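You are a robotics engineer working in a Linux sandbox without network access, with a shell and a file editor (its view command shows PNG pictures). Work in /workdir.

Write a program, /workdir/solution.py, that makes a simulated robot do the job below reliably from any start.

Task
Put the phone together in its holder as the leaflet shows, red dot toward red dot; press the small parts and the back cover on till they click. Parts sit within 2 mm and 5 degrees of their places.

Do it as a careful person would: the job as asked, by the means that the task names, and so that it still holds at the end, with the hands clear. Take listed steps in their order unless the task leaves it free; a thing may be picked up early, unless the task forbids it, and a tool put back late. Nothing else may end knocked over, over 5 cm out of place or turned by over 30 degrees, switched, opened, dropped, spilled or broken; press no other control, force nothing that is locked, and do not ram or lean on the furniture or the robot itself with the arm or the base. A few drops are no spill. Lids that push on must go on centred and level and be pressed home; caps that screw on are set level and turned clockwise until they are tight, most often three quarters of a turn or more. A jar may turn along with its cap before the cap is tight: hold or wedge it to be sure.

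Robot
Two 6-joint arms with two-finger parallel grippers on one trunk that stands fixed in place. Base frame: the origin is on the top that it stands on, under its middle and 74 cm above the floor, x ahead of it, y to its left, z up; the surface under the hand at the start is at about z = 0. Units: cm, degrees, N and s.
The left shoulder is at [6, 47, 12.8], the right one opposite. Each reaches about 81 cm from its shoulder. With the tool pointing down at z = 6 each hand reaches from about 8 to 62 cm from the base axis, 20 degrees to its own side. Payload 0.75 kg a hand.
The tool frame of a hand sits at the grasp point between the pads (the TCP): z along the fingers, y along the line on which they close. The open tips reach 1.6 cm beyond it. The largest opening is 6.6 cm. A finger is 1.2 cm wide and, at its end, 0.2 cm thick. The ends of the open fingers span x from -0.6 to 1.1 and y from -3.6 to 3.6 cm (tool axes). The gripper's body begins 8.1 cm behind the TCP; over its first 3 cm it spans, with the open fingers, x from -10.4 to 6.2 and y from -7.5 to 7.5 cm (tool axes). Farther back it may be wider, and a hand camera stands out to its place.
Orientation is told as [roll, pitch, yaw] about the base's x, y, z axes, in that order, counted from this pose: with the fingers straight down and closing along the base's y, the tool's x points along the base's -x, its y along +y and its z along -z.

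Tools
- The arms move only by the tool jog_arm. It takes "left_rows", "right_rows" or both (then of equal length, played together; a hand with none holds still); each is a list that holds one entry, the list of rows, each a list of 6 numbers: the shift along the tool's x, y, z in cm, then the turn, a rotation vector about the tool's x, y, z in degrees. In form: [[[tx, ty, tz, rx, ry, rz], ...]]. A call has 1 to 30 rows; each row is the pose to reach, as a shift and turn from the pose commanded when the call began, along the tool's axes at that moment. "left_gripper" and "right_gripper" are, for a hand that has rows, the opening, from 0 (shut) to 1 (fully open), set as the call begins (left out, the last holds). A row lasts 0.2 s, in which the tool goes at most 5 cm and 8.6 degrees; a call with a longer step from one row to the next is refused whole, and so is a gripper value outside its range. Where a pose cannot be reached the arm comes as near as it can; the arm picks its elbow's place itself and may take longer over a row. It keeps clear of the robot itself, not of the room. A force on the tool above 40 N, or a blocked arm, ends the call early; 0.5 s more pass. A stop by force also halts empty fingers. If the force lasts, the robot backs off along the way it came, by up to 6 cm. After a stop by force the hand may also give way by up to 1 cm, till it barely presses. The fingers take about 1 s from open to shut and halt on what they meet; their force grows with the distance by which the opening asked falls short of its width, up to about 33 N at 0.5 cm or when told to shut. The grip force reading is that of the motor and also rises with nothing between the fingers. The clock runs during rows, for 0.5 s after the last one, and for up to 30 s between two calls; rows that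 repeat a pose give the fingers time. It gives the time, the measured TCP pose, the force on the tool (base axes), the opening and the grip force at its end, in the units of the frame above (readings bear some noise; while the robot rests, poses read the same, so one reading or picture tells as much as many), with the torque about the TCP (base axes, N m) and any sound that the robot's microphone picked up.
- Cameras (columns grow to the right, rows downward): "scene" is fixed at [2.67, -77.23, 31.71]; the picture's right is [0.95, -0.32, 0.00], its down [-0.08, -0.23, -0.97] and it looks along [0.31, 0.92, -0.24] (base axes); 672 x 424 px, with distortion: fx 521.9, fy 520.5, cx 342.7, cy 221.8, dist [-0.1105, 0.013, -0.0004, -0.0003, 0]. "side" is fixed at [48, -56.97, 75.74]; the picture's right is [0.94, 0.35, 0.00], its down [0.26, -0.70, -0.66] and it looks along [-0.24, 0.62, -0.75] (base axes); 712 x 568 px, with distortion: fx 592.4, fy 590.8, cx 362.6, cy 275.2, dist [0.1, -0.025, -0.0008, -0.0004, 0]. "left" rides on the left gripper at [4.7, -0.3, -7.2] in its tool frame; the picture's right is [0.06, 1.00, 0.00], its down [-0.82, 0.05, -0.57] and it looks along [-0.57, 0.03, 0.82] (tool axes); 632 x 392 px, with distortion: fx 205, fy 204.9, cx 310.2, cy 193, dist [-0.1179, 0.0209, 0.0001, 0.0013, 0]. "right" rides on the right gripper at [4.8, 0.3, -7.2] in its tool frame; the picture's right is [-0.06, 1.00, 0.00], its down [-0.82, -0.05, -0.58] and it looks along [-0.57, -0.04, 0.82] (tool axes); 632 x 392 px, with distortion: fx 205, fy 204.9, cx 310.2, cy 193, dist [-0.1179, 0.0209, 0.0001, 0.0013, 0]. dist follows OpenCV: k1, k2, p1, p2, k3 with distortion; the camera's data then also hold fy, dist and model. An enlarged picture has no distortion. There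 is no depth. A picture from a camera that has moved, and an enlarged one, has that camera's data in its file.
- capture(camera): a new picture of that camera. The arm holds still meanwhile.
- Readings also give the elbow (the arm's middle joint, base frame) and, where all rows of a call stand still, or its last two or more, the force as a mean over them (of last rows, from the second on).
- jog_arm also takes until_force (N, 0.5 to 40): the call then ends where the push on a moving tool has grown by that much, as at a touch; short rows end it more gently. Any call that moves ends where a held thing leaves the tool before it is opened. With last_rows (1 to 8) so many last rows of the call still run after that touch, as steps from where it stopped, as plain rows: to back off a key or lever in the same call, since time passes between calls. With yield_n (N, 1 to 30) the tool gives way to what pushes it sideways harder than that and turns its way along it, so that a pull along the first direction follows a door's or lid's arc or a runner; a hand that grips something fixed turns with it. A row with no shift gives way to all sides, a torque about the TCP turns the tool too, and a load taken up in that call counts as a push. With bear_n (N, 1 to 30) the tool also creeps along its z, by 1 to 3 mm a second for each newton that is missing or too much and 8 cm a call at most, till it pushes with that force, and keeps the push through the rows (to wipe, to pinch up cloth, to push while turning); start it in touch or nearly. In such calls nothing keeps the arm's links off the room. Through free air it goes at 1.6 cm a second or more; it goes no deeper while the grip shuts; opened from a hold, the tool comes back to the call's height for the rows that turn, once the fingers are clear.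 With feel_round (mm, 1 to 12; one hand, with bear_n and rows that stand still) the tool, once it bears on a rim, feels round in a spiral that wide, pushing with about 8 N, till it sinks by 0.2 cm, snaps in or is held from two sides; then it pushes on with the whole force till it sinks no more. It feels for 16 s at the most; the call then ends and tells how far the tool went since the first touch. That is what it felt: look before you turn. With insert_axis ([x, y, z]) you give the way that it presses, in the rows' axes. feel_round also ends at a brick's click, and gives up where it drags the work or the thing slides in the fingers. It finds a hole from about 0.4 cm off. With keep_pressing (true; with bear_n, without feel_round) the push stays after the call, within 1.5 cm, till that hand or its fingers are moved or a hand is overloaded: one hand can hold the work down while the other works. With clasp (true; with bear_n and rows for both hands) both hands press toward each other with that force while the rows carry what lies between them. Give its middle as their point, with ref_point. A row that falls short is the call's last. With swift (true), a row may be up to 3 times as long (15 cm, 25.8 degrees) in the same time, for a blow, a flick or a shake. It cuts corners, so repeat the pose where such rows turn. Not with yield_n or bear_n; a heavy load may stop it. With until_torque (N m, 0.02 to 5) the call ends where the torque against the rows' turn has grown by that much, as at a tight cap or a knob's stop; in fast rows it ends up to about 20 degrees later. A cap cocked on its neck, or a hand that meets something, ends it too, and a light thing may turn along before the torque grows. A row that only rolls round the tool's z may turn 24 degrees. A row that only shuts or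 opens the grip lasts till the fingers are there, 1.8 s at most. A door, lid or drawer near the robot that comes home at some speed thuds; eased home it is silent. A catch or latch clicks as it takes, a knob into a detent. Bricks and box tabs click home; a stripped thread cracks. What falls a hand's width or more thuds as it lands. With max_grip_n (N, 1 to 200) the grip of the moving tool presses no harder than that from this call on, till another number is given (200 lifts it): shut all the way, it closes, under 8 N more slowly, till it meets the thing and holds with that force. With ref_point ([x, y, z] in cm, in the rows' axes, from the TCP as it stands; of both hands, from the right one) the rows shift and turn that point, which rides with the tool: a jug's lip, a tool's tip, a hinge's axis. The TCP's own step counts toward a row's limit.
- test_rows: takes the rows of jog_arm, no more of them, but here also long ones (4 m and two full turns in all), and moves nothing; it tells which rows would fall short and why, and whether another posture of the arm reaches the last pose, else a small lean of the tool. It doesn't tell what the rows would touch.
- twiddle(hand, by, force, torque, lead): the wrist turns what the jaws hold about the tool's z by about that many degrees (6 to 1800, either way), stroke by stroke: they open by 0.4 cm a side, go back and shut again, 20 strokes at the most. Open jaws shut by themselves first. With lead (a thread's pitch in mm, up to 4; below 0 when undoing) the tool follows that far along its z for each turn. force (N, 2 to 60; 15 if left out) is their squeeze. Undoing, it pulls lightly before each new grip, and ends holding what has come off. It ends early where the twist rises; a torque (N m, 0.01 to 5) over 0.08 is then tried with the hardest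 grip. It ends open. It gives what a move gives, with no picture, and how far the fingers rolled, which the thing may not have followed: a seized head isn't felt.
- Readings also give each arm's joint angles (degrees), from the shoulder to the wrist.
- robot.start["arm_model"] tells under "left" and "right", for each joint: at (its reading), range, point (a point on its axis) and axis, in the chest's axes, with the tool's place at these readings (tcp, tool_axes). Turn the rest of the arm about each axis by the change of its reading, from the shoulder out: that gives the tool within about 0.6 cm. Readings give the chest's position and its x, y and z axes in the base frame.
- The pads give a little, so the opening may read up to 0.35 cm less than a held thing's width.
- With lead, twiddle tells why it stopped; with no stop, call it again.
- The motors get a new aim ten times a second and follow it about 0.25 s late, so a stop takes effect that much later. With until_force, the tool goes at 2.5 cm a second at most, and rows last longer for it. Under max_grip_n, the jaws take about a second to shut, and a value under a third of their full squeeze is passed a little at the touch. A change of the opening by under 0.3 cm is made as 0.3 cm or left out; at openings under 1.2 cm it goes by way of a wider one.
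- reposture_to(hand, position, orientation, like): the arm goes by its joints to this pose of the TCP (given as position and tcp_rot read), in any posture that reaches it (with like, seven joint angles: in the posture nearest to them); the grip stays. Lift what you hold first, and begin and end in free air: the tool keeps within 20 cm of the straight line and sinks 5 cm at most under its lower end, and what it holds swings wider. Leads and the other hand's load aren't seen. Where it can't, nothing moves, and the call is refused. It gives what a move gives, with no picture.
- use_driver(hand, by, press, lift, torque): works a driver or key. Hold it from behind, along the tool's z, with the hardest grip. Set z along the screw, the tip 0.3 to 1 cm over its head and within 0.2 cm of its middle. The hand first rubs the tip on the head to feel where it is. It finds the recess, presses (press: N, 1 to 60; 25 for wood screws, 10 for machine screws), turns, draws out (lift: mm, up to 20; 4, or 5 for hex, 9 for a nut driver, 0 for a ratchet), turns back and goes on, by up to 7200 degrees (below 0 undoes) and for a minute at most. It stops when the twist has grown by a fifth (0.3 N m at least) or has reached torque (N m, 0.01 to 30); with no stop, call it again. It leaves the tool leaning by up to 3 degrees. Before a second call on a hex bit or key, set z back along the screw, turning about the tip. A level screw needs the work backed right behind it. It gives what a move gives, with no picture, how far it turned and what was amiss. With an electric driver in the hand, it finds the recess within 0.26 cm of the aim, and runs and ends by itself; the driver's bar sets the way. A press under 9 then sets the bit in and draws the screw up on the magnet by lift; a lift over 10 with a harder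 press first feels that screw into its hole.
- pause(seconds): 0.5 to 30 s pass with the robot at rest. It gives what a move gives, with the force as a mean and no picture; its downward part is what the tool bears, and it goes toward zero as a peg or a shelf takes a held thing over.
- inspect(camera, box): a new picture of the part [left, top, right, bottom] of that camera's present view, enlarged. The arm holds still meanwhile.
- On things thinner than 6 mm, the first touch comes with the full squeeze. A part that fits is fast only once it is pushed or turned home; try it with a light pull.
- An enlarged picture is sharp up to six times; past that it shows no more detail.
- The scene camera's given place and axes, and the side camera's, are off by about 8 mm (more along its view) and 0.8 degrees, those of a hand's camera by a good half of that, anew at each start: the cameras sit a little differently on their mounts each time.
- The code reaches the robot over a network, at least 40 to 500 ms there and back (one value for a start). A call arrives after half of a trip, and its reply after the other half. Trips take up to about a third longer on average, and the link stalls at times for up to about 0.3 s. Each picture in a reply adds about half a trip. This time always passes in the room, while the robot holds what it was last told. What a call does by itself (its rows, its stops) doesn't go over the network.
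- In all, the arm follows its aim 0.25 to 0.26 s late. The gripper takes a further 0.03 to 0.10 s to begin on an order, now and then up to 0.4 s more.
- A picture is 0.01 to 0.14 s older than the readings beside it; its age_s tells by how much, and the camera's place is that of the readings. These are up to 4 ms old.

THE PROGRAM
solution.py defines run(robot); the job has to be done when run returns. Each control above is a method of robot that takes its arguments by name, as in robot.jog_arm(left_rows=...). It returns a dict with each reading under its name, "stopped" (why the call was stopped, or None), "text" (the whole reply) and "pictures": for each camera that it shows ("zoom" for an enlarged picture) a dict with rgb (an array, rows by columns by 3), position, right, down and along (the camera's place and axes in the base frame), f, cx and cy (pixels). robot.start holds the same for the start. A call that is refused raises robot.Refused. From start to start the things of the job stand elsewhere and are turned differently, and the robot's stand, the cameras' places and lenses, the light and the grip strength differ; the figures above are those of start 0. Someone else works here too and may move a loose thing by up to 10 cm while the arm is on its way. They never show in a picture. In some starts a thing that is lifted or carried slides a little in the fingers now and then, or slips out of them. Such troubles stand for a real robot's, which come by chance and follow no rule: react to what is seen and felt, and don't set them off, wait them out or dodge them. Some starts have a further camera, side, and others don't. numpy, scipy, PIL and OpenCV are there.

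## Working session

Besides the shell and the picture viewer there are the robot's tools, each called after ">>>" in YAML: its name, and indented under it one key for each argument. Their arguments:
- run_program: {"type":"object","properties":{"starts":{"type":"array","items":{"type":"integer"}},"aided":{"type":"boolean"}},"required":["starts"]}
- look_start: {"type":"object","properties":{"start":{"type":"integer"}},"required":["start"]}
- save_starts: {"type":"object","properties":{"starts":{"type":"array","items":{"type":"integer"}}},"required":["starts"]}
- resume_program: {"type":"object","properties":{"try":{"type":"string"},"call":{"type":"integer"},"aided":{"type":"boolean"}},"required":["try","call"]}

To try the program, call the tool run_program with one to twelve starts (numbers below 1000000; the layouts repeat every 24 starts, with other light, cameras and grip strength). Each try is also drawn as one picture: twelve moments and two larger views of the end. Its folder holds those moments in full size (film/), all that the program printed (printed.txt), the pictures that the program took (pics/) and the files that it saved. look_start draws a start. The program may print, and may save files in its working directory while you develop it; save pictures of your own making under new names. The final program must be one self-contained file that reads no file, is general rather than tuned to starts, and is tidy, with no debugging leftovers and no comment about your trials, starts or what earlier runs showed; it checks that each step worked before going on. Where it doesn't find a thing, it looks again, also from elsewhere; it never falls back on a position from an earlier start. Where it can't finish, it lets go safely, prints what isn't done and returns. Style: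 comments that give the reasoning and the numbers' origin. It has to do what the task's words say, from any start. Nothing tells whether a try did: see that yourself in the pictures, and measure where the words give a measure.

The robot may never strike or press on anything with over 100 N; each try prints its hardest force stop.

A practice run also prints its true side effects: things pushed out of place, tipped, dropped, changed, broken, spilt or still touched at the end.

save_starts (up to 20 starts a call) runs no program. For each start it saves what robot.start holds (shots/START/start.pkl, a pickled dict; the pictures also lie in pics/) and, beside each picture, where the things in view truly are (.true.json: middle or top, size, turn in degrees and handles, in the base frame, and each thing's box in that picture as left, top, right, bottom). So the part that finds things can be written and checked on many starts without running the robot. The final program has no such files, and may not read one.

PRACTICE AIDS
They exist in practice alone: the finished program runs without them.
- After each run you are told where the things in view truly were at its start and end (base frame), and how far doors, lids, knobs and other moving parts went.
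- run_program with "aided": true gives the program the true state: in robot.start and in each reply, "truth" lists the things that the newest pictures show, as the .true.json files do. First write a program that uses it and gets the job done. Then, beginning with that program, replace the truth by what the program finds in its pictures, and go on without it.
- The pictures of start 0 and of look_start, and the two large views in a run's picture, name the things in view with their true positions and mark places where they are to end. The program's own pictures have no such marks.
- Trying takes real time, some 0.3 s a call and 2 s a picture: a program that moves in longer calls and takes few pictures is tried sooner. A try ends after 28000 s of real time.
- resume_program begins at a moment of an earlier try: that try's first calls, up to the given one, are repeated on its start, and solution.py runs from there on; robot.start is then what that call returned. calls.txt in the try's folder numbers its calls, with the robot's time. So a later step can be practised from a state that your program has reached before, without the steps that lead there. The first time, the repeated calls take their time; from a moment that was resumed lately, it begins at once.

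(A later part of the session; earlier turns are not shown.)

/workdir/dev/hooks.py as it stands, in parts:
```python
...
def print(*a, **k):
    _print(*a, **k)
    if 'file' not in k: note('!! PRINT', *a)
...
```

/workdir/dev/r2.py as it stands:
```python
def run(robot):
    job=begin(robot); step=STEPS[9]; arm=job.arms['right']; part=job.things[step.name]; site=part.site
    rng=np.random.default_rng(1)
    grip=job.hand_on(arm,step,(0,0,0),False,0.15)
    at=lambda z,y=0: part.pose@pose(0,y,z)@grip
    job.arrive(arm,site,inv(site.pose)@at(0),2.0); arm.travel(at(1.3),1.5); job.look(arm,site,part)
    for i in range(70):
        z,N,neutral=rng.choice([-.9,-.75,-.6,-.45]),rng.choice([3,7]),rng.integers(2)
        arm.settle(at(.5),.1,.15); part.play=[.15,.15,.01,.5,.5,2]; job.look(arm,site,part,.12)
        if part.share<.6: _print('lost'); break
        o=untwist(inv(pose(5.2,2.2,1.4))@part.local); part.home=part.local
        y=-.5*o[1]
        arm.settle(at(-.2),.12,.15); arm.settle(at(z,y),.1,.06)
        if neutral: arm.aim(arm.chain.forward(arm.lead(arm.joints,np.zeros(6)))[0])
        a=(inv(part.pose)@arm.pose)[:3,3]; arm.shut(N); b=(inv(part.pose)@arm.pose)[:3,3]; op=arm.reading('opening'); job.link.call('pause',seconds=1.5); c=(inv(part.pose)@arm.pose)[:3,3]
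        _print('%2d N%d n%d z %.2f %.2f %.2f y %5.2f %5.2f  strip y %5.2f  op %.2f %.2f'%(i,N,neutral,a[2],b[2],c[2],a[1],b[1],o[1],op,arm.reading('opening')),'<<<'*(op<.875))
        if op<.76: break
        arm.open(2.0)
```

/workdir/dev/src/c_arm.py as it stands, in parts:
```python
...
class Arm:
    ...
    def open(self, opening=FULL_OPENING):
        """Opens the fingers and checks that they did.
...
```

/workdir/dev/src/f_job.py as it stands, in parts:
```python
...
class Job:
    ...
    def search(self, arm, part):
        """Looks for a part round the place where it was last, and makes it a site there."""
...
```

```bash
cd /workdir/dev; cat src/d_models.py src/a_geom.py src/e_find.py; cat hooks.py mk3.py r1.py
```

```text
# ---------------------------------------------------------------- the things

# All measures (cm) come from fitting these outlines to hand camera pictures from all sides. A
# part's x points to the red dot once it is in the phone.
SIGNS = (1, -1)
FOOT = -0.055  # the height of the face that a part rests on, in its own frame
PAD, BOARD, PEDESTAL = 2.0, 0.4, 1.4  # heights over the table: the holder, a board, the parts on it
FLOOR, WALL = 0.2, 0.78  # heights in the frame
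PCB, FENCE = 0.065, 0.12  # a circuit board's thickness, and its sockets' height over it


def circle(x, y, diameter, z, contrast, step=0.1):
    return Outline(x, y, diameter, diameter, diameter / 2, z, contrast, step)


def block(length, width, height, *marks):
    """A small box with marks on its top. Its sides mirror what is round it, so they are left out."""
    return Shape([Outline(0, 0, length, width, 0, height, ANY, min(0.2, width / 12)), *marks],
                 [(0, 0, length, width, 0, height)])


def socket(x, y, length, width, contrast):
    return [Outline(x, y, length + 0.16, width + 0.16, 0.12, (PCB, PCB + FENCE), contrast, 0.12, False),
            Outline(x, y, length, width, 0.05, (PCB + 0.11, PCB), -contrast, 0.12, False)]


def board(length, width):
    return Shape([Outline(0, 0, length, width, 0.85, (0.19, BOARD), BLUE, 0.4)])


STOPS = ([(i * 4.79, j * 3.53, 1.8, 0.615) for i in SIGNS for j in SIGNS]
         + [(i * 7.325, 0, 0.615, 3.6) for i in SIGNS])
HOLDER = Shape([Outline(0, 0, 15.32, 7.73, 0.1, (0.87, PAD), BLUE, 0.25, False),
                Outline(0, 0, 19.11, 10.33, 0.6, (0, 0.79), BLUE, 0.4, False),
                circle(8.626, 0, 1.28, 0.87, RED, 0.15),
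                *[circle(i * 8.677, j * 4.285, 0.32, 1.0, DARK, 0.1) for i in SIGNS for j in SIGNS],
                *[Outline(x, y, a, b, 0, 2.337, ANY, 0.15, False) for x, y, a, b in STOPS],
                *[Outline(x, y, a - 0.4, b - 0.4, 0, 2.543, LIGHT, 0.15, False) for x, y, a, b in STOPS]],
               [(0, 0, 15.3, 7.7, 0.87, PAD),
                *[(x, y, a - 0.1, b - 0.1, PAD, 2.337) for x, y, a, b in STOPS]])

SHAPES = {
    "frame": Shape([Outline(0, 0, 14.03, 6.41, 0.95, (0.1, WALL), ANY, 0.2),
                    Outline(0, 0, 13.58, 5.955, 0.735, (WALL, FLOOR), LIGHT, 0.2),
                    Outline(-1.105, 0, 5.0, 4.2, 0, 0.213, DARK, 0.2),
                    circle(4.606, 0, 1.29, 0.213, RED, 0.15),
                    *[Outline(x, 0, 0.2, 5.6, 0, (FLOOR, 0.54), DARK, 0.2, False) for x in (-4.512, 2.3)]],
                   [(0, 0, 13.4, 5.8, 0, FLOOR), *[(0, i * 3.09, 12.4, 0.22, 0, WALL) for i in SIGNS],
                    *[(i * 6.9, 0, 0.22, 4.8, 0, WALL) for i in SIGNS],
                    *[(x, 0, 0.16, 5.9, 0, 0.5) for x in (-4.512, 2.3)]]),
    "main board": Shape([Outline(0, 0, 4.29, 5.855, 0.7, (0.02, PCB), ANY, 0.15, False),
                         Outline(-0.945, -1.655, 1.3, 1.3, 0, 0.234, DARK),
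                         Outline(0.354, -1.356, 0.9, 0.9, 0, 0.234, DARK),
                         Outline(-0.349, -1.597, 3.01, 2.0, 0, (PCB, 0.125), RED, 0.15),
                         Outline(-1.63, 0.296, 0.607, 1.01, 0, 0.135, WARM),
                         *socket(-0.987, 1.85, 1.673, 1.673, RED), *socket(0.914, 1.85, 1.372, 1.372, RED)],
                        [(0, 0, 4.29, 5.855, 0, PCB)]),
    "charging board": Shape([Outline(0, 0, 2.07, 5.866, 0.65, (0.02, PCB), ANY, 0.12, False),
                             Outline(0.545, 0.295, 0.607, 1.01, 0, 0.13, WARM),
                             Outline(-0.66, 0, 0.696, 0.886, 0.1, 0.27, WARM, 0.1, False),
                             *socket(0.07, 1.603, 1.665, 1.07, WARM),
                             *socket(0.07, -1.435, 1.665, 1.572, DARK)],
                            [(0, 0, 2.07, 5.866, 0, PCB)]),
    "large camera": block(1.61, 1.61, 0.313, circle(0, 0, 1.206, (0.313, 0.412), DARK)),
    "small camera": block(1.31, 1.31, 0.313, circle(0, 0, 0.981, (0.313, 0.412), DARK)),
    "shield": block(3.2, 2.2, 0.093, *[circle(0.46 * (i - 2.5), 0.6 * j, 0.13, 0.093, DARK, 0.12)
                                       for i in range(6) for j in (-1, 0, 1)]),
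    "vibration motor": block(1.61, 1.01, 0.3, Outline(0, 0, 1.01, 0.606, 0.164, 0.3, -RED)),
    "loudspeaker": block(1.61, 1.51, 0.33, Outline(0, 0, 1.156, 1.057, 0.22, 0.33, LIGHT)),
    "battery": block(6.53, 5.874, 0.361, Outline(2.96, 0, 0.61, 5.874, 0, 0.361, WARM, 0.2),
                     Outline(1.654, 2.3, 1.5, 1.2, 0.42, 0.361, GREEN)),
    "connector strip": Shape([Outline(0, 0, 7.51, 1.01, 0, 0.025, WARM, 0.15),
                              *[Outline(i * 4.06, 0, 0.614, 1.01, 0, 0.038, ANY) for i in SIGNS]],
                             [(0, 0, 8.73, 1.01, -0.02, 0.025)]),
    "back cover": Shape([Outline(0, 0, 14.0, 6.385, 0.935, 0.075, ANY, 0.2),
                         circle(3.606, 1.85, 1.607, 0.22, LIGHT), circle(3.606, 1.85, 1.13, 0.22, DARK),
                         circle(5.507, 1.85, 1.306, 0.22, LIGHT), circle(5.507, 1.85, 0.917, 0.22, DARK)],
                        [(0, 0, 14.0, 4.8, 0, 0.075), (0, 0, 12.4, 6.385, 0, 0.075),
                         (0, 0, 13.5, 5.9, 0, 0.075)]),
}

BOARDS = {"left": (21, 20), "right": (27, 20)}


@dataclass
class Step:
    """What there is to know about one part."""

    name: str
    board: str  # the board it lies on, and so the arm that fetches it
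    slot: tuple  # its place on that board
    seat: str  # what it goes into
    place: tuple  # its place in that
    rim: float  # the height of the sides that the fingers take
    catch: float = 0  # how far above its place it rests till it is pressed; 0: it only lies there
    turned: bool = False  # the fingers close along its x, not its y
    ledge: float = PAD - FOOT + WALL  # how high over the table the things are that its fingers open over


# The leaflet's order.
STEPS = [
    Step("frame", "left", (0.045, -5.2), "holder", (0, 0, PAD - FOOT), WALL, ledge=PAD),
    Step("main board", "left", (-6.585, 4.8), "frame", (4.593, 0, FLOOR - FOOT), PCB),
    Step("charging board", "right", (-10.82, 4.6), "frame", (-5.7, 0, FLOOR - FOOT), PCB),
    Step("large camera", "left", (1.03, 4.79), "main board", (-0.987, 1.85, 0.105), 0.313, 0.12, True),
    Step("small camera", "left", (6.63, 4.79), "main board", (0.914, 1.85, 0.105), 0.313, 0.12),
    Step("shield", "right", (5.2, 7.0), "main board", (-0.345, -1.6, 0.253), 0.093, 0.12, True),
    Step("vibration motor", "right", (-5.4, 7.0), "charging board", (0.07, 1.603, 0.11), 0.3, 0.12),
    Step("loudspeaker", "right", (-5.4, 2.2), "charging board", (0.07, -1.435, 0.11), 0.33, 0.12),
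    Step("battery", "right", (8.607, -5.615), "frame", (-1.106, 0, FLOOR - FOOT), 0.361),
    Step("connector strip", "right", (5.2, 2.2), "frame", (-1.093, 0.295, 0.66), 0.025, 0.12, ledge=2.67),
    Step("back cover", "right", (-5.2, -5.62), "frame", (0, 0, WALL - FOOT), 0.075, 0.15),
]
"""Puts the phone together in its holder, part by part in the leaflet's order.

The arms' readings are off by millimetres and degrees, and the pockets leave half a millimetre. So
all places come from the hand cameras: outlines of the holder, the boards and the parts are fitted
to enlarged pictures, which gives the hand's true pose and that of the part in its fingers.

Each part is picked from its board, let go just over its place and looked at again. One that hangs
on an edge is drawn in, one with a catch is pressed till that is heard, and one that is not where
it should be is searched for and picked up anew.
"""

import copy
import re
from dataclasses import dataclass

import cv2
import numpy as np
from scipy.spatial.transform import Rotation

inv = np.linalg.inv


# ---------------------------------------------------------------- poses (4 x 4, cm, degrees)

def pose(x=0.0, y=0.0, z=0.0, yaw=0.0):
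    """A level pose."""
    return twist([x, y, z, 0, 0, yaw])


def twist(v):
    """The pose of a shift (cm) and a rotation vector (degrees)."""
    T = np.eye(4)
    T[:3, :3] = cv2.Rodrigues(np.radians(np.asarray(v[3:], float)))[0]
    T[:3, 3] = v[:3]
    return T


def untwist(T):
    return np.r_[T[:3, 3], Rotation.from_matrix(T[:3, :3]).as_rotvec(degrees=True)]


def frame_of(position, axes):
    """A pose from a place and three axes, which the readings give rounded."""
    T = np.eye(4)
    T[:3, :3] = Rotation.from_matrix(np.array(axes, float).T).as_matrix()
    T[:3, 3] = position
    return T


def apply(T, points):
    return np.asarray(points, float) @ T[:3, :3].T + T[:3, 3]


def yaw_of(T):
    return np.degrees(np.arctan2(T[1, 0], T[0, 0]))


def tilt_of(T):
    return np.degrees(np.arccos(min(1.0, abs(T[2, 2]))))


def wrap(angle, period=360):
    return (angle + period / 2) % period - period / 2


# A hand with its fingers straight down and closing along y.
DOWN = np.diag([-1.0, 1.0, -1.0, 1.0])


def likeliest_place(view, length, width, z, side):
    """Where a blue rectangle of this size lies at height z, as (score, level pose), or roughly so.

    The picture is laid flat on a grid; the score is the share of a band inside the rectangle's
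    edge that is blue and of a band outside it that is not. side keeps to one half of the table.
    """
    cell = 0.5
    xs, ys = np.arange(-5, 65, cell), np.arange(-60, 60, cell)
    grid = np.stack([*np.meshgrid(xs, ys, indexing="ij"), np.full((len(xs), len(ys)), z)], -1)
    pixels = view.project(grid)
    colour = view.colours(pixels)
    blue = (colour[..., 2] - colour[..., 0]) > 0.15 * colour.sum(-1) + 2
    flat = (np.where(blue, 1, -1) * view.free(pixels)).astype(np.float32)
    u, v = np.meshgrid(*[np.arange(-40, 41) * cell] * 2, indexing="ij")
    best = (-1, None)
    for yaw in range(-180, 0, 4):
        c, s = np.cos(np.radians(yaw)), np.sin(np.radians(yaw))
        out = np.maximum(np.abs(c * u + s * v) - length / 2, np.abs(c * v - s * u) - width / 2)
        bands = np.float32((out > -2) & (out < 0)) - np.float32((out > 0) & (out < 1.5))
        score = cv2.filter2D(flat, -1, bands, borderType=cv2.BORDER_CONSTANT) / np.abs(bands).sum()
        score[:, side * ys < 0] = -1
        i, j = np.unravel_index(score.argmax(), score.shape)
        if score[i, j] > best[0]:
            best = score[i, j], pose(xs[i], ys[j], 0, yaw)
    return best


def likely_poses(view, shape, around, span, count):
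    """Level poses within span (cm) of around where a shape's edges run along edges in the picture.

    The picture is laid flat at the heights where a thing may lie: the table, a board's pedestals
    and the phone. Directions are doubled angles, so light and dark count alike and clutter cancels.
    """
    cell = max(0.08, shape.half.max() / 30)
    arm = int(np.hypot(*shape.half) / cell) + 2
    steps = np.arange(-int(span / cell) - arm, int(span / cell) + arm + 1) * cell
    places = np.stack(np.meshgrid(around[0] + steps, around[1] + steps, indexing="ij"), -1)
    found = []
    for z in (0.2, PEDESTAL, PAD + 0.7):
        pixels = view.project(np.dstack([places, np.full(places.shape[:2], z + shape.top)]))
        gx, gy = np.gradient(cv2.GaussianBlur(view.colours(pixels), (0, 0), 1.0), axis=(0, 1))
        field = ((gx + 1j * gy) ** 2).sum(-1) / ((gx ** 2 + gy ** 2).sum(-1) + GRAIN ** 2 / 2)
        field = (field * view.free(pixels)).astype(np.complex64)
        for yaw in np.linspace(0, 360, int(np.pi * shape.half.max() / cell), endpoint=False):
            T, kernel = pose(yaw=yaw), np.zeros((2 * arm + 1,) * 2, np.complex64)
            cells = (apply(T, shape.far)[:, :2] / cell).round().astype(int) + arm
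            np.add.at(kernel, tuple(cells.T), (apply(T, shape.outward) @ [1, 1j, 0]) ** 2 / len(cells))
            score = sum(cv2.filter2D(part(field).copy(), -1, part(kernel).copy())
                        for part in (np.real, np.imag))[arm:-arm, arm:-arm]
            i, j = np.unravel_index(score.argmax(), score.shape)
            found.append((score[i, j], pose(*places[i + arm, j + arm], z, yaw)))
    best = []
    for score, T in sorted(found, key=lambda candidate: -candidate[0]):
        if score > 0.2 and all(np.linalg.norm((T - other)[:2, 3]) > 1 for other in best):
            best.append(T)
    return best[:count]


# ======== development hooks
import pickle, base64, os, sys, traceback, zlib, time
np.set_printoptions(precision=2, suppress=True, linewidth=200)
class Dev:
    lastc = '-'; calls = 0; pics = 0; log = None; job = None; seen = []; views = []
def note(*a):
    if Dev.log is None: Dev.log = open('log.txt', 'w')
    print(f'[{Dev.calls} {Dev.job.link.reading["time_s"]:.0f}s]' if Dev.job else '', *a, file=Dev.log, flush=True)
_call = Link.call
def call(self, control, **k):
    try: r = _call(self, control, **k)
    except Trouble as e: Dev.calls += 1; note('   REFUSED', control, e); raise
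    Dev.calls += 1; Dev.lastc = control
    extra = [l for l in r['text'].split('\n') if not l.startswith(('left', 'right', 'chest', 'time_s', 'stops so far'))]
    if r.get('heard') or control != 'inspect' and (extra or r.get('stopped')): note('   REPLY', control, r.get('stopped'), extra)
    return r
Link.call = call
def state(job): return {n: (None if t.base is None else t.base.name if isinstance(t.base, Thing) else '@' + t.base.side, t.home, t.local, t.play) for n, t in job.things.items()}
def record(view, things, others, tag, arm=None):
    """Saves the picture and all poses; overlays are drawn offline."""
    os.makedirs('ov', exist_ok=True)
    pickle.dump(dict(jpg=cv2.imencode('.jpg', view.rgb.astype('u1'), [1, 96, cv2.IMWRITE_JPEG_SAMPLING_FACTOR, cv2.IMWRITE_JPEG_SAMPLING_FACTOR_444])[1], mask=cv2.imencode('.png', view.masked)[1], f=view.f, centre=view.centre, pose=view.pose,
                     T=state(Dev.job), arms={s: a.pose for s, a in Dev.job.arms.items()}, things=[t.name for t in things], others=[t.name for t in others], tag=tag, calls=Dev.calls), open(f'ov/{Dev.pics:04d}.pkl', 'wb'))
    Dev.pics += 1; return Dev.pics - 1
_fit = fit
def fit(views, things, loose, reaches, others=()):
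    share = _fit(views, things, loose, reaches, others); Dev.last = (views, things, others, share); return share
def wrapm(cls, name, after):
    f = getattr(cls, name)
    def g(self, *a, **k):
        c = Dev.calls; r = f(self, *a, **k); after(self, r, Dev.calls - c, *a, **k); return r
    setattr(cls, name, g)
def off(t): return untwist(inv(t.home) @ t.local)
def after_look(job, r, n, arm, site, at, *a, **k):
    near = [t for t in job.on(site) if t.play and (t is at or t.name in ('frame', 'main board', 'charging board') and site is job.holder)]
    note('  look', arm.side, site.name, record(r, job.on(site), [], 'look'), 'share %.2f' % Dev.last[3], 'shift', arm.shift, 'turn', untwist(arm.turn)[3:], 'z %.2f' % arm.pose[2, 3], *['| %s %.2f %s' % (t.name[:4], t.share, (off(t) * [100, 100, 100, 10, 10, 10]).round().astype(int)[[0, 1, 5]]) for t in near])
def after_locate(job, r, n, arm, site, *a, **k):
    note('  locate', arm.side, site.name, bool(r), record(Dev.last[0][0], job.on(site), [], 'locate') if site.local is not None else '', 'share %.2f' % Dev.last[3], 'shift', arm.shift, 'turn', untwist(arm.turn)[3:])
def after_measure(job, r, n, view, thing, *a, **k):
    v, b, o, s = Dev.last; s = r
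    note('  measure', thing.name, 'in', getattr(thing.base, 'name', 'hand'), record(v[-1], b, o, 'measure'), 'share %.2f' % s, 'off', off(thing), 'local', untwist(inv(thing.local))[:3] if isinstance(thing.base, Arm) else thing.local[:3, 3])
def after_settle(arm, r, n, goal, *a, **k):
    note('  settle', r, n, 'calls', np.array(a), k, 'z %.2f' % goal[2, 3], 'miss', arm.pose[:3, 3] - goal[:3, 3], untwist(inv(goal) @ arm.pose)[3:].round(1), 'F', arm.reading('contact_force')); note('        trace', ' '.join(Dev.seen)); Dev.seen.clear()
def after_grip(arm, r, n, *a, **k): note('  grip', a, k, arm.reading('opening'), arm.reading('gripper_force'))
def after_calibrate(arm, r, n): note('  calibrate', arm.side, r, 'share %.2f' % Dev.last[3], untwist(Dev.last[1][0].local))
wrapm(Job, 'look', after_look); wrapm(Job, 'locate', after_locate); wrapm(Job, 'survey', after_locate); wrapm(Job, 'measure', after_measure); wrapm(Arm, 'calibrate', after_calibrate)
_play = Arm.play
def play(self, commands, *a, **k):
    r = _play(self, commands, *a, **k)
    if {sys._getframe(i).f_code.co_name for i in (1, 2)} & {'push', 'drag'}: Dev.seen.append('(%d %d %d|%.0f)' % (*(self.pose[:3, 3] - Dev.push0) * 100, self.reading('contact_force')[2]))
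    return r
Arm.play = play
_push = Arm.push
def push(self, *a, **k):
    Dev.push0 = self.pose[:3, 3]; r = _push(self, *a, **k); note('     push', self.link.clicked, 'from', Dev.push0, *Dev.seen); Dev.seen.clear(); return r
Arm.push = push
_drag = Arm.drag
def drag(self, *a, **k):
    Dev.push0 = self.pose[:3, 3]; r = _drag(self, *a, **k); note('     drag', a, 'from', Dev.push0, *Dev.seen); Dev.seen.clear(); return r
Arm.drag = drag
_print = print
def print(*a, **k):
    _print(*a, **k)
    if 'file' not in k: note('!! PRINT', *a)
_miss = Arm.miss
def miss(self, goal):
    m = _miss(self, goal)
    if sys._getframe(1).f_code.co_name == 'settle': Dev.seen.append('%s(%d %d %d)' % (Dev.lastc[0], *(-m[:3] * 100)))
    return m
Arm.miss = miss
wrapm(Arm, 'settle', after_settle); wrapm(Arm, 'shut', after_grip); wrapm(Arm, 'open', after_grip)
def checkpoint(job, tag):
    A = {s: {k: getattr(a, k) for k in ('mount', 'shift', 'turn', 'errors', 'command')} for s, a in job.arms.items()}
    st = Dev.start
    start = {k: v for k, v in st.items() if k not in ('pictures', 'truth')}; start['pictures'] = {s: {k: (v if k != 'rgb' else np.zeros(v.shape[:2] + (0,))) for k, v in st['pictures'][s].items()} for s in job.arms}
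    pickle.dump(dict(A=A, T=state(job), start=start, calls=Dev.calls, done=getattr(job, 'done', None)), open(f'cp_{Dev.calls}.pkl', 'wb')); note('== checkpoint', Dev.calls, tag, 'cpu %.0f' % time.process_time())
def begin(robot):
    if RESUME is None:
        Dev.start = robot.start; Dev.job = Job(robot); return Dev.job
    c = pickle.loads(zlib.decompress(base64.b64decode(RESUME)))
    class R:
        start = start0 = c['start']; Refused = robot.Refused
        def __getattr__(s, k): return getattr(robot, k)
    Dev.start = c['start']; job = Dev.job = Job(R()); Dev.calls = c['calls']
    job.link.reading = robot.start if 'left_position' in robot.start else None
    if job.link.reading is None: job.link.call('pause', seconds=0.5)
    for s, a in job.arms.items(): a.__dict__.update(c['A'][s])
    if c.get('done') is not None: job.done = c['done']
    for n, (b, h, l, p) in c['T'].items(): job.things[n].put(None if b is None else job.arms[b[1:]] if b[0] == '@' else job.things[b], h, p); job.things[n].local = l
    return job
def cp_before(name):
    f = getattr(Job, name)
    def g(self, arm, step, *a, **k):
        checkpoint(self, name + ' ' + step.name); return f(self, arm, step, *a, **k)
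    setattr(Job, name, g)
for _n in ('pick', 'place', 'seat', 'search', 'put_back'): cp_before(_n)
wrapm(Job, 'offsets', lambda job, r, n, arm, step: note('  OFFSETS', step.name, 'share %.2f' % job.things[step.name].share, 'off', off(job.things[step.name])))
import sys,glob,base64,zlib
# usage: mk3.py main.py [checkpoint]
s=''.join(open(f).read() for f in sorted(glob.glob('/workdir/dev/src/*.py')))
if len(sys.argv)>1:
    s+=open('/workdir/dev/hooks.py').read()
    s+='RESUME = %r\n'%(base64.b64encode(zlib.compress(open(sys.argv[2],'rb').read())).decode() if len(sys.argv)>2 else None)
    s+=open('/workdir/dev/'+sys.argv[1]).read()
compile(s,'s','exec'); open('/workdir/solution.py','w').write(s)
def run(robot):
    job=begin(robot)
    try:
        if RESUME is None: job.prepare(); job.done=0
        for step in STEPS[job.done:]:
            job.install(step); print(step.name, Dev.calls); job.done+=1
    except Trouble as t: print('GAVE UP',t)
    finally: checkpoint(job,'end')
    job.finish()
```

```bash
cd /workdir/dev; sed -i 's/z,N,neutral=rng.choice(\[-.9,-.75,-.6,-.45\]),rng.choice(\[3,7\]),rng.integers(2)/z,N,neutral=rng.choice([-.75,-.6,-.45]),rng.choice([3,7]),1/; s/range(70)/range(40)/' r2.py; grep -n "neutral=" r2.py; python3 mk3.py r2.py ../runs/105_start61/cp_737.pkl; ls ../runs | tail -5
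```

```text
8:        z,N,neutral=rng.choice([-.75,-.6,-.45]),rng.choice([3,7]),1
105_start65
105_start66
106_start61
107_start61
108_start61
```

>>> resume_program:
  try: "105_start61"
  call: 737

```text
start 61: the program ran to its end; ended at 1467 s after 311 calls; force stops 0; side effects: none; picture: runs/109_start61/film.png
truly, at the start (base frame, cm): phone frame middle [17.3, 24.8, 1.8], turned -107.0 degrees; main board middle [28.8, 28.2, 1.5], turned -107.0 degrees; charging board middle [32.5, -17.7, 1.6], turned -85.0 degrees; phone battery middle [24.2, -38.0, 1.6], turned -85.0 degrees; large camera middle [26.6, 21.0, 1.6], turned -107.0 degrees; small camera middle [25.0, 15.6, 1.6], turned -107.0 degrees; loudspeaker middle [30.7, -23.3, 1.6], turned -85.0 degrees; vibration motor middle [35.4, -22.9, 1.6], turned -85.0 degrees; board shield middle [36.4, -33.4, 1.4], turned -85.0 degrees; connector strip middle [31.7, -33.9, 1.3], turned -85.0 degrees; back cover middle [22.9, -24.3, 1.5], turned -85.0 degrees; blue parts board middle [29.0, -28.9, 0.7], turned -85.0 degrees; leaflet middle [56.2, 9.7, 13.3], turned -90.0 degrees; blue parts board middle [22.3, 23.3, 0.7], turned -107.0 degrees
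truly, at the end (base frame, cm): phone frame middle [23.9, -1.5, 2.4], turned -90.0 degrees; main board middle [23.9, -6.2, 2.4], turned -90.0 degrees; charging board middle [23.9, 4.1, 2.4], turned -90.0 degrees; phone battery middle [23.9, -0.4, 2.5], turned -90.0 degrees; large camera middle [25.7, -5.2, 2.6], turned -90.0 degrees; small camera middle [25.7, -7.1, 2.6], turned -89.0 degrees; loudspeaker middle [22.5, 4.1, 2.5], turned -90.0 degrees; vibration motor middle [25.5, 4.1, 2.5], turned -90.0 degrees; board shield middle [22.3, -5.8, 2.5], turned -91.0 degrees; connector strip middle [31.9, -33.8, 1.3], turned -83.0 degrees; back cover middle [23.3, -24.4, 1.5], turned -84.0 degrees; blue parts board middle [29.5, -28.9, 0.7], turned -84.0 degrees; blue parts board middle [22.1, 23.4, 0.7], turned -107.0 degrees; leaflet middle [56.2, 9.7, 13.3], turned -90.0 degrees
 0 N7 n1 z -0.65 -0.63 -0.61 y  0.05 -0.02  strip y -0.01  op 0.91 0.91 
 1 N7 n1 z -0.49 -0.48 -0.48 y  0.05  0.07  strip y  0.03  op 0.91 0.91 
 2 N3 n1 z -0.77 -0.77 -0.77 y  0.01  0.04  strip y  0.09  op 0.88 0.88 
 3 N7 n1 z -0.48 -0.46 -0.45 y  0.01  0.00  strip y  0.07  op 0.91 0.91 
 4 N3 n1 z -0.80 -0.79 -0.79 y  0.07  0.12  strip y  0.06  op 0.91 0.91 
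 5 N3 n1 z -0.50 -0.50 -0.49 y  0.03  0.06  strip y  0.09  op 0.91 0.91 
 6 N7 n1 z -0.80 -0.80 -0.79 y  0.06  0.05  strip y  0.08  op 0.91 0.91 
 7 N3 n1 z -0.77 -0.77 -0.75 y  0.02 -0.05  strip y  0.08  op 0.91 0.91 
 8 N7 n1 z -0.65 -0.65 -0.65 y  0.05  0.09  strip y  0.04  op 0.94 0.94 
 9 N3 n1 z -0.76 -0.76 -0.75 y  0.00 -0.04  strip y  0.08  op 0.91 0.91 
10 N7 n1 z -0.46 -0.46 -0.45 y  0.02  0.04  strip y  0.07  op 0.91 0.91 
11 N7 n1 z -0.47 -0.47 -0.47 y  0.06  0.06  strip y  0.07  op 0.91 0.91 
12 N3 n1 z -0.50 -0.47 -0.45 y  0.03 -0.07  strip y  0.08  op 0.91 0.91 
13 N7 n1 z -0.60 -0.61 -0.60 y  0.09 -0.03  strip y  0.06  op 0.91 0.91 
14 N3 n1 z -0.82 -0.81 -0.79 y -0.02 -0.06  strip y  0.04  op 0.91 0.91 
15 N3 n1 z -0.79 -0.78 -0.78 y  0.04  0.08  strip y  0.01  op 0.91 0.91 
16 N3 n1 z -0.43 -0.43 -0.42 y -0.04  0.01  strip y  0.08  op 0.91 0.91 
17 N3 n1 z -0.67 -0.67 -0.67 y  0.06  0.07  strip y  0.08  op 0.88 0.88 
18 N3 n1 z -0.48 -0.46 -0.44 y  0.02 -0.01  strip y  0.07  op 0.91 0.91 
19 N3 n1 z -0.64 -0.64 -0.64 y  0.03  0.06  strip y  0.08  op 0.88 0.88 
20 N7 n1 z -0.67 -0.65 -0.64 y  0.06  0.01  strip y  0.07  op 0.91 0.91 
21 N3 n1 z -0.73 -0.72 -0.71 y  0.05 -0.00  strip y  0.07  op 0.91 0.91 
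22 N3 n1 z -0.59 -0.58 -0.57 y -0.03 -0.02  strip y  0.04  op 0.91 0.91 
23 N7 n1 z -0.79 -0.77 -0.74 y -0.02 -0.06  strip y  0.03  op 0.91 0.91 
24 N7 n1 z -0.48 -0.47 -0.46 y  0.07  0.02  strip y  0.02  op 0.91 0.91 
25 N7 n1 z -0.85 -0.83 -0.82 y -0.04 -0.08  strip y  0.09  op 0.78 0.78 <<<
lost
```

```bash
cd /workdir/dev; cat > z5.py <<'E'
import sys,glob,re,collections
import numpy as np
D=collections.defaultdict(list)
for r in sys.argv[1:]:
  for d in sorted(glob.glob(f'../runs/{r}_start*')):
    cur=None
    for l in open(d+'/log.txt'):
        m=re.search(r'== checkpoint \d+ (\w+) (.*) cpu',l)
        if m: cur=(m[1],m[2])
        m=re.search(r'grip \((7|15),\) \{\} ([\d.]+)',l)
        if m and cur and cur[0]=='pick': D[cur[1]].append(float(m[2]))
W={'frame':6.41,'main board':5.855,'charging board':5.866,'large camera':1.61,'small camera':1.31,'shield':3.2,'vibration motor':1.01,'loudspeaker':1.51,'battery':5.874,'connector strip':1.01,'back cover':6.385}
for k,v in D.items(): print(k,len(v),np.sort(((np.array(v)-W[k])*100).round().astype(int)).tolist())
E
python3 z5.py 103 104 105
```

```text
frame 39 [-8, -8, -8, -7, -7, -7, -7, -7, -7, -7, -6, -6, -6, -6, -6, -6, -6, -5, -5, -5, -5, -5, -5, -5, -4, -4, -4, -4, -4, -4, -4, -4, -4, -4, -4, -3, -3, -3, -3]
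main board 36 [-8, -8, -7, -7, -7, -7, -7, -7, -6, -6, -6, -6, -6, -6, -6, -6, -6, -6, -6, -6, -6, -5, -5, -5, -5, -5, -5, -5, -5, -5, -5, -5, -5, -5, -5, -5]
charging board 36 [-15, -8, -8, -8, -8, -7, -7, -7, -7, -7, -7, -7, -7, -7, -7, -7, -7, -7, -7, -7, -6, -6, -6, -6, -6, -6, -6, -6, -6, -6, -6, -6, -6, -6, -6, -5]
large camera 36 [-7, -7, -6, -6, -6, -6, -6, -6, -6, -6, -6, -6, -6, -6, -5, -5, -5, -5, -5, -5, -5, -5, -5, -5, -5, -5, -5, -5, -4, -4, -4, -4, -4, -4, -3, -3]
small camera 36 [-9, -7, -7, -7, -6, -6, -6, -6, -6, -6, -6, -6, -6, -6, -6, -6, -6, -5, -5, -5, -5, -5, -5, -5, -5, -5, -5, -5, -5, -5, -5, -5, -4, -4, -3, -2]
shield 36 [-2, -2, -1, -1, -1, -1, -1, -1, -1, 0, 0, 0, 0, 0, 0, 0, 0, 0, 0, 0, 0, 0, 0, 0, 0, 0, 0, 0, 0, 0, 0, 1, 1, 1, 2, 2]
vibration motor 36 [-11, -11, -11, -11, -11, -10, -10, -10, -10, -10, -10, -10, -10, -9, -9, -9, -9, -9, -9, -9, -9, -9, -7, -7, -7, -7, -6, -6, -5, -5, -5, -5, -5, -4, -4, -4]
loudspeaker 36 [-8, -7, -7, -7, -7, -7, -7, -7, -7, -7, -7, -7, -7, -7, -6, -6, -6, -6, -6, -6, -6, -5, -5, -5, -5, -5, -5, -5, -5, -5, -5, -5, -4, -4, -3, -3]
battery 38 [-11, -11, -11, -11, -11, -11, -11, -10, -10, -10, -10, -10, -10, -10, -9, -9, -9, -9, -9, -9, -9, -9, -9, -9, -9, -9, -9, -9, -8, -8, -8, -8, -8, -8, -7, -7, -7, -7]
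connector strip 40 [-28, -21, -21, -19, -18, -15, -14, -13, -12, -11, -11, -11, -11, -11, -11, -11, -11, -10, -10, -10, -10, -10, -10, -10, -9, -9, -9, -9, -9, -8, -7, -7, -7, -7, -7, -7, -7, -6, -6, -5]
back cover 37 [-8, -6, -6, -6, -6, -6, -6, -6, -6, -6, -6, -6, -6, -6, -6, -6, -6, -6, -5, -5, -5, -5, -5, -5, -5, -5, -5, -4, -4, -4, -4, -4, -4, -4, -4, -4, -4]
```

```bash
cd /workdir/dev; cat z4.py; for r in 103 104 105; do python3 z4.py $r; done | cut -c1-220 | head -90
```

```text
import sys,glob,re
import numpy as np
np.set_printoptions(precision=2,suppress=True,linewidth=200)
def arr(s): return np.array(s.split(),float)
stats={}
for f in sorted(glob.glob(f'/workdir/runs/{sys.argv[1]}_start*/log.txt')):
    ev=[];first=False;part=None
    for l in open(f):
        m=re.search(r'checkpoint \d+ (pick|place|seat) (.*) cpu',l)
        if m:
            if m[1]=='pick': ev=[]
            first=m[1]=='seat'; part=m[2]
        m=re.search(r'measure (.*) in hand \d+ share (\S+) off \[(.*?)\] local \[(.*?)\]',l)
        if m:
            o=arr(m[3]); loc=arr(m[4])
            if abs(loc[0])<5 and (np.linalg.norm(o[:3])>.08 or np.linalg.norm(o[3:])>2): ev.append(o)
        m=re.search(r'OFFSETS (.*) share (\S+) off \[(.*?)\]',l)
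        if m and first:
            first=False; o=arr(m[3]); stats.setdefault(m[1],[]).append(o)
            if ev or np.hypot(*o[:2])>.1 or abs(o[5])>3 or abs(o[2])>.08: print(f.split('/')[-2],m[1],'SLID',*ev[1:][-2:],'-> off',o,m[2])
for k,v in stats.items(): v=np.array(v); print('%-16s'%k,len(v),'median',np.median(v,0),'mad',1.48*np.median(abs(v-np.median(v,0)),0))
103_start0 charging board SLID [ 0.07 -0.   -0.22 -0.48  0.83  0.92] -> off [ 0.   -0.   -0.   -0.33 -0.11  0.69] 0.87
103_start10 loudspeaker SLID [-0.07 -0.    0.21  0.45 -0.01 -0.01] -> off [-0.02  0.    0.    0.01  0.04 -0.41] 1.00
103_start14 connector strip SLID [ 0.01  0.    0.05 10.04  0.34 -0.02] -> off [-0.    0.37  0.01 18.83  0.27 -0.62] 0.98
103_start14 connector strip SLID [ 0.01 -0.33  0.05 -0.91 -0.25  0.61] -> off [ 0.01 -0.06 -0.    0.01  0.13 -0.19] 0.98
103_start16 vibration motor SLID [ 0.02 -0.   -0.11 -0.02  1.41 -0.18] -> off [ 0.01  0.    0.    0.06 -0.    0.11] 0.98
103_start16 back cover SLID [ 0.01 -0.01 -0.27  0.03  1.74 -0.07] -> off [-0.   -0.06 -0.01 -0.07 -0.07  0.31] 0.98
103_start17 loudspeaker SLID [ 0.02  0.   -0.12  0.29 -0.63 -0.11] -> off [ 0.02 -0.02 -0.   -0.03 -0.08 -1.8 ] 0.96
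103_start17 connector strip SLID [ 0.   -0.    0.03  8.65  0.63 -0.01] -> off [ 0.   -0.02 -0.   -0.03  0.2   2.96] 0.97
103_start17 back cover SLID [ 0.    0.01 -0.6   0.1   1.09 -0.03] -> off [-0.01 -0.03 -0.02  0.03 -0.   -0.09] 0.96
103_start19 main board SLID -> off [-0.03  0.06  0.29  5.85  0.1   0.1 ] 0.71
103_start20 shield SLID [-0.    0.01 -0.54  1.13  0.15  0.14] -> off [ 0.01 -0.05  0.02  0.39 -0.   -0.03] 1.00
103_start20 battery SLID [ 0.   -0.   -0.28 -0.08  0.09 -0.01] -> off [ 0.    0.01 -0.   -0.75 -0.23 -0.56] 1.00
103_start21 main board SLID -> off [ 0.07  0.02  0.29 -0.23 -7.64  0.37] 0.79
103_start21 connector strip SLID -> off [ 0.04  0.36 -0.01 18.61  0.55 -0.74] 1.00
103_start22 main board SLID [-0.03  0.01  0.05  1.98  0.51  0.67] -> off [-0.02 -0.01 -0.   -0.    0.4  -0.37] 0.67
103_start22 large camera SLID [ 0.   -0.02 -0.17  0.75 -0.04 -0.14] -> off [ 0.01  0.03  0.    0.09  0.03 -0.25] 1.00
103_start23 loudspeaker SLID [ 0.02  0.   -0.12  0.43 -0.09 -0.12] -> off [ 0.02  0.02 -0.   -0.06 -0.1  -0.28] 1.00
103_start23 battery SLID [ 0.   -0.   -0.41 -0.1   0.35  0.02] -> off [ 0.    0.01 -0.   -0.18 -0.09 -0.11] 1.00
103_start3 back cover SLID [ 0.   -0.   -0.44 -0.16  0.77  0.15] -> off [ 0.03  0.01 -0.03  0.1  -0.07 -0.06] 0.93
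frame            12 median [ 0.    0.   -0.01  0.04 -0.01 -0.01] mad [0.02 0.   0.   0.04 0.02 0.07]
main board       12 median [-0.01  0.02 -0.01  0.01  0.21  0.05] mad [0.02 0.01 0.01 0.13 0.13 0.24]
charging board   12 median [ 0.    0.   -0.01 -0.22 -0.27  0.01] mad [0.01 0.02 0.01 0.1  0.22 0.29]
large camera     12 median [ 0.   -0.01  0.    0.1  -0.01  0.03] mad [0.01 0.01 0.   0.05 0.04 0.3 ]
small camera     12 median [ 0.01  0.    0.   -0.01  0.01  0.23] mad [0.01 0.01 0.   0.02 0.06 0.45]
shield           12 median [ 0.01 -0.01  0.02  0.42  0.01 -0.06] mad [0.01 0.01 0.   0.07 0.05 0.3 ]
vibration motor  12 median [ 0.01  0.    0.   -0.01  0.01 -0.05] mad [0.01 0.01 0.   0.02 0.04 0.29]
loudspeaker      12 median [ 0.01  0.    0.   -0.01 -0.1  -0.06] mad [0.01 0.01 0.   0.03 0.03 0.44]
battery          12 median [ 0.    0.    0.   -0.69 -0.08 -0.03] mad [0.01 0.03 0.   0.41 0.15 0.32]
connector strip  14 median [ 0.02 -0.02  0.   -0.01  0.11 -0.08] mad [0.03 0.01 0.   0.04 0.03 0.13]
back cover       12 median [ 0.01 -0.01 -0.02 -0.14 -0.09 -0.02] mad [0.03 0.02 0.01 0.29 0.1  0.14]
104_start28 small camera SLID -> off [-0.01  0.01 -0.   -0.1   0.03  3.21] 0.99
104_start30 main board SLID [-0.01  0.   -0.36  0.21 -4.2  -0.07] -> off [ 0.08  0.01  0.3  -0.18 -7.77  0.9 ] 0.70
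104_start30 loudspeaker SLID [ 0.   -0.   -0.16  0.33  1.97 -0.21] -> off [ 0.02 -0.01 -0.    0.01 -0.12  0.27] 1.00
104_start32 main board SLID -> off [-0.01  0.06  0.28  5.54  0.39 -0.15] 0.74
104_start32 large camera SLID [-0.   -0.02 -0.13  0.87 -0.06  0.06] -> off [-0.02  0.01  0.   -0.07 -0.03 -0.02] 1.00
104_start33 shield SLID [ 0.01 -0.05  0.11  0.38 -3.7  -1.15] -> off [ 0.01 -0.02  0.02  0.35  0.11  1.75] 1.00
104_start36 shield SLID [ 0.    0.03 -0.3   0.11  0.23  0.19] -> off [-0.01  0.    0.02  0.45  0.01 -0.06] 1.00
104_start37 shield SLID [-0.    0.   -0.23 -3.96 -0.68 -0.49] -> off [-0.01  0.01  0.02  0.31  0.06 -0.04] 1.00
104_start37 vibration motor SLID [ 0.01 -0.    0.04 -0.28  2.75 -0.04] [ 0.01 -0.    0.04 -0.28  2.74 -0.05] -> off [ 0.03  0.   -0.   -0.   -0.03 -0.16] 1.00
104_start39 main board SLID -> off [ 0.03 -0.06  0.29 -5.81  0.19  0.14] 0.72
104_start39 charging board SLID -> off [ 0.01 -0.2   0.33 -6.22  1.71  0.9 ] 0.92
104_start39 connector strip SLID [ 0.01 -0.    0.04  6.93  0.06 -0.03] -> off [-0.   -0.   -0.   -0.01  0.16  0.26] 0.97
frame            12 median [ 0.01  0.01 -0.02  0.04 -0.02 -0.07] mad [0.01 0.02 0.01 0.06 0.03 0.13]
main board       12 median [-0.01  0.02 -0.01 -0.03  0.24 -0.06] mad [0.02 0.01 0.   0.1  0.09 0.24]
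charging board   12 median [ 0.01 -0.01  0.   -0.16 -0.24  0.17] mad [0.01 0.01 0.   0.21 0.11 0.29]
large camera     12 median [-0.01  0.    0.    0.09 -0.01  0.03] mad [0.01 0.01 0.   0.04 0.03 0.15]
small camera     12 median [-0.01 -0.01  0.   -0.01  0.01  0.04] mad [0.02 0.02 0.   0.01 0.05 0.13]
shield           12 median [ 0.   -0.02  0.02  0.43  0.02 -0.05] mad [0.01 0.02 0.   0.13 0.07 0.48]
vibration motor  12 median [ 0.    0.    0.   -0.01  0.03  0.01] mad [0.01 0.01 0.   0.01 0.07 0.44]
loudspeaker      12 median [ 0.01  0.    0.    0.01 -0.07 -0.03] mad [0.01 0.01 0.   0.04 0.07 0.44]
battery          12 median [ 0.01  0.01  0.   -0.54 -0.09  0.01] mad [0.03 0.02 0.01 0.35 0.1  0.13]
connector strip  15 median [ 0.01 -0.02  0.    0.    0.12  0.13] mad [0.01 0.01 0.   0.04 0.03 0.13]
back cover       12 median [ 0.   -0.02 -0.02 -0.16 -0.04 -0.01] mad [0.01 0.01 0.   0.15 0.04 0.12]
105_start48 loudspeaker SLID -> off [-0.    0.02  0.    0.12 -0.01  4.  ] 1.00
105_start51 large camera SLID [-0.   -0.01 -0.13  1.82  0.32  0.11] -> off [-0.01  0.01  0.    0.02 -0.03  0.26] 1.00
105_start51 battery SLID [ 0.    0.   -0.35 -0.26  0.38 -0.02] -> off [-0.01  0.01  0.   -0.31 -0.08 -0.02] 1.00
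105_start55 vibration motor SLID [ 0.02 -0.01  0.23 -0.4   6.51  0.14] -> off [ 0.01 -0.01 -0.   -0.03 -0.01 -0.78] 1.00
105_start56 charging board SLID [ 0.01 -0.   -0.2   0.44 -1.25 -0.36] -> off [-0.02  0.03 -0.01 -0.41 -0.53  0.18] 0.93
105_start56 vibration motor SLID [ 0.08 -0.01 -0.01  0.01 -0.32 -0.01] -> off [ 0.04 -0.   -0.   -0.02 -0.01 -0.21] 1.00
105_start56 battery SLID [ 0.01 -0.   -0.69 -0.11 -0.61 -0.12] -> off [ 0.03 -0.02 -0.01 -0.37 -0.12 -0.04] 1.00
105_start58 back cover SLID [ 0.    0.01 -0.4   0.16  1.21 -0.04] -> off [-0.01 -0.01 -0.02  0.03  0.03 -0.04] 0.90
105_start59 connector strip SLID -> off [ 0.01 -0.38 -0.13 -5.18  0.84  0.8 ] 1.00
105_start59 connector strip SLID [ 0.01 -0.11  0.11 -1.12 -1.06 -0.65] -> off [ 0.03  0.   -0.    0.04  0.16  0.43] 0.99
105_start61 loudspeaker SLID [0.01 0.01 0.05 0.82 2.27 0.08] -> off [ 0.02 -0.    0.   -0.01  0.02 -0.1 ] 1.00
105_start62 battery SLID [-0.01  0.   -0.42  0.12  0.4  -0.01] -> off [-0.01 -0.   -0.01 -0.18 -0.11  0.04] 1.00
105_start65 main board SLID [-0.02 -0.   -0.12  0.26 -4.61  0.26] -> off [-0.02  0.01 -0.01  0.23  0.07  0.18] 0.64
105_start65 vibration motor SLID [ 0.08 -0.01 -0.01 -0.   -0.22 -0.07] [ 0.02 -0.01 -0.11 -0.29  0.7  -0.08] -> off [ 0.01  0.01  0.   -0.01  0.06 -0.13] 1.00
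105_start66 charging board SLID -> off [ 0.02 -0.05  0.3  -6.1  -0.01  1.56] 0.81
105_start66 shield SLID [-0.   -0.07 -0.04 -0.15  0.38  0.22] [-0.   -0.07 -0.04 -0.14  0.38  0.2 ] -> off [-0.   -0.05  0.02  0.59 -0.01  0.51] 1.00
frame            12 median [ 0.01  0.01 -0.02  0.08 -0.03  0.  ] mad [0.01 0.02 0.01 0.07 0.01 0.1 ]
main board       12 median [ 0.    0.01 -0.01 -0.04  0.26  0.11] mad [0.03 0.02 0.01 0.23 0.1  0.16]
charging board   12 median [ 0.   -0.01  0.   -0.22 -0.17  0.18] mad [0.02 0.02 0.01 0.24 0.19 0.23]
large camera     12 median [-0.01  0.01  0.    0.08 -0.01  0.1 ] mad [0.01 0.02 0.   0.06 0.01 0.36]
small camera     12 median [-0.01  0.    0.   -0.01 -0.02  0.04] mad [0.01 0.01 0.   0.01 0.14 0.18]
shield           12 median [ 0.   -0.01  0.02  0.43  0.02 -0.12] mad [0.01 0.01 0.   0.04 0.02 0.5 ]
vibration motor  12 median [ 0.01  0.01  0.   -0.01 -0.01 -0.17] mad [0.01 0.   0.   0.02 0.07 0.13]
loudspeaker      12 median [ 0.01  0.    0.   -0.01 -0.07 -0.1 ] mad [0.01 0.01 0.   0.02 0.08 0.53]
battery          12 median [-0.01  0.    0.   -0.48 -0.11 -0.01] mad [0.01 0.02 0.01 0.35 0.05 0.14]
connector strip  12 median [ 0.01 -0.03  0.   -0.01  0.1  -0.04] mad [0.01 0.03 0.   0.04 0.01 0.17]
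back cover       11 median [ 0.02  0.01 -0.02 -0.1  -0.04  0.  ] mad [0.01 0.03 0.   0.21 0.04 0.12]
```

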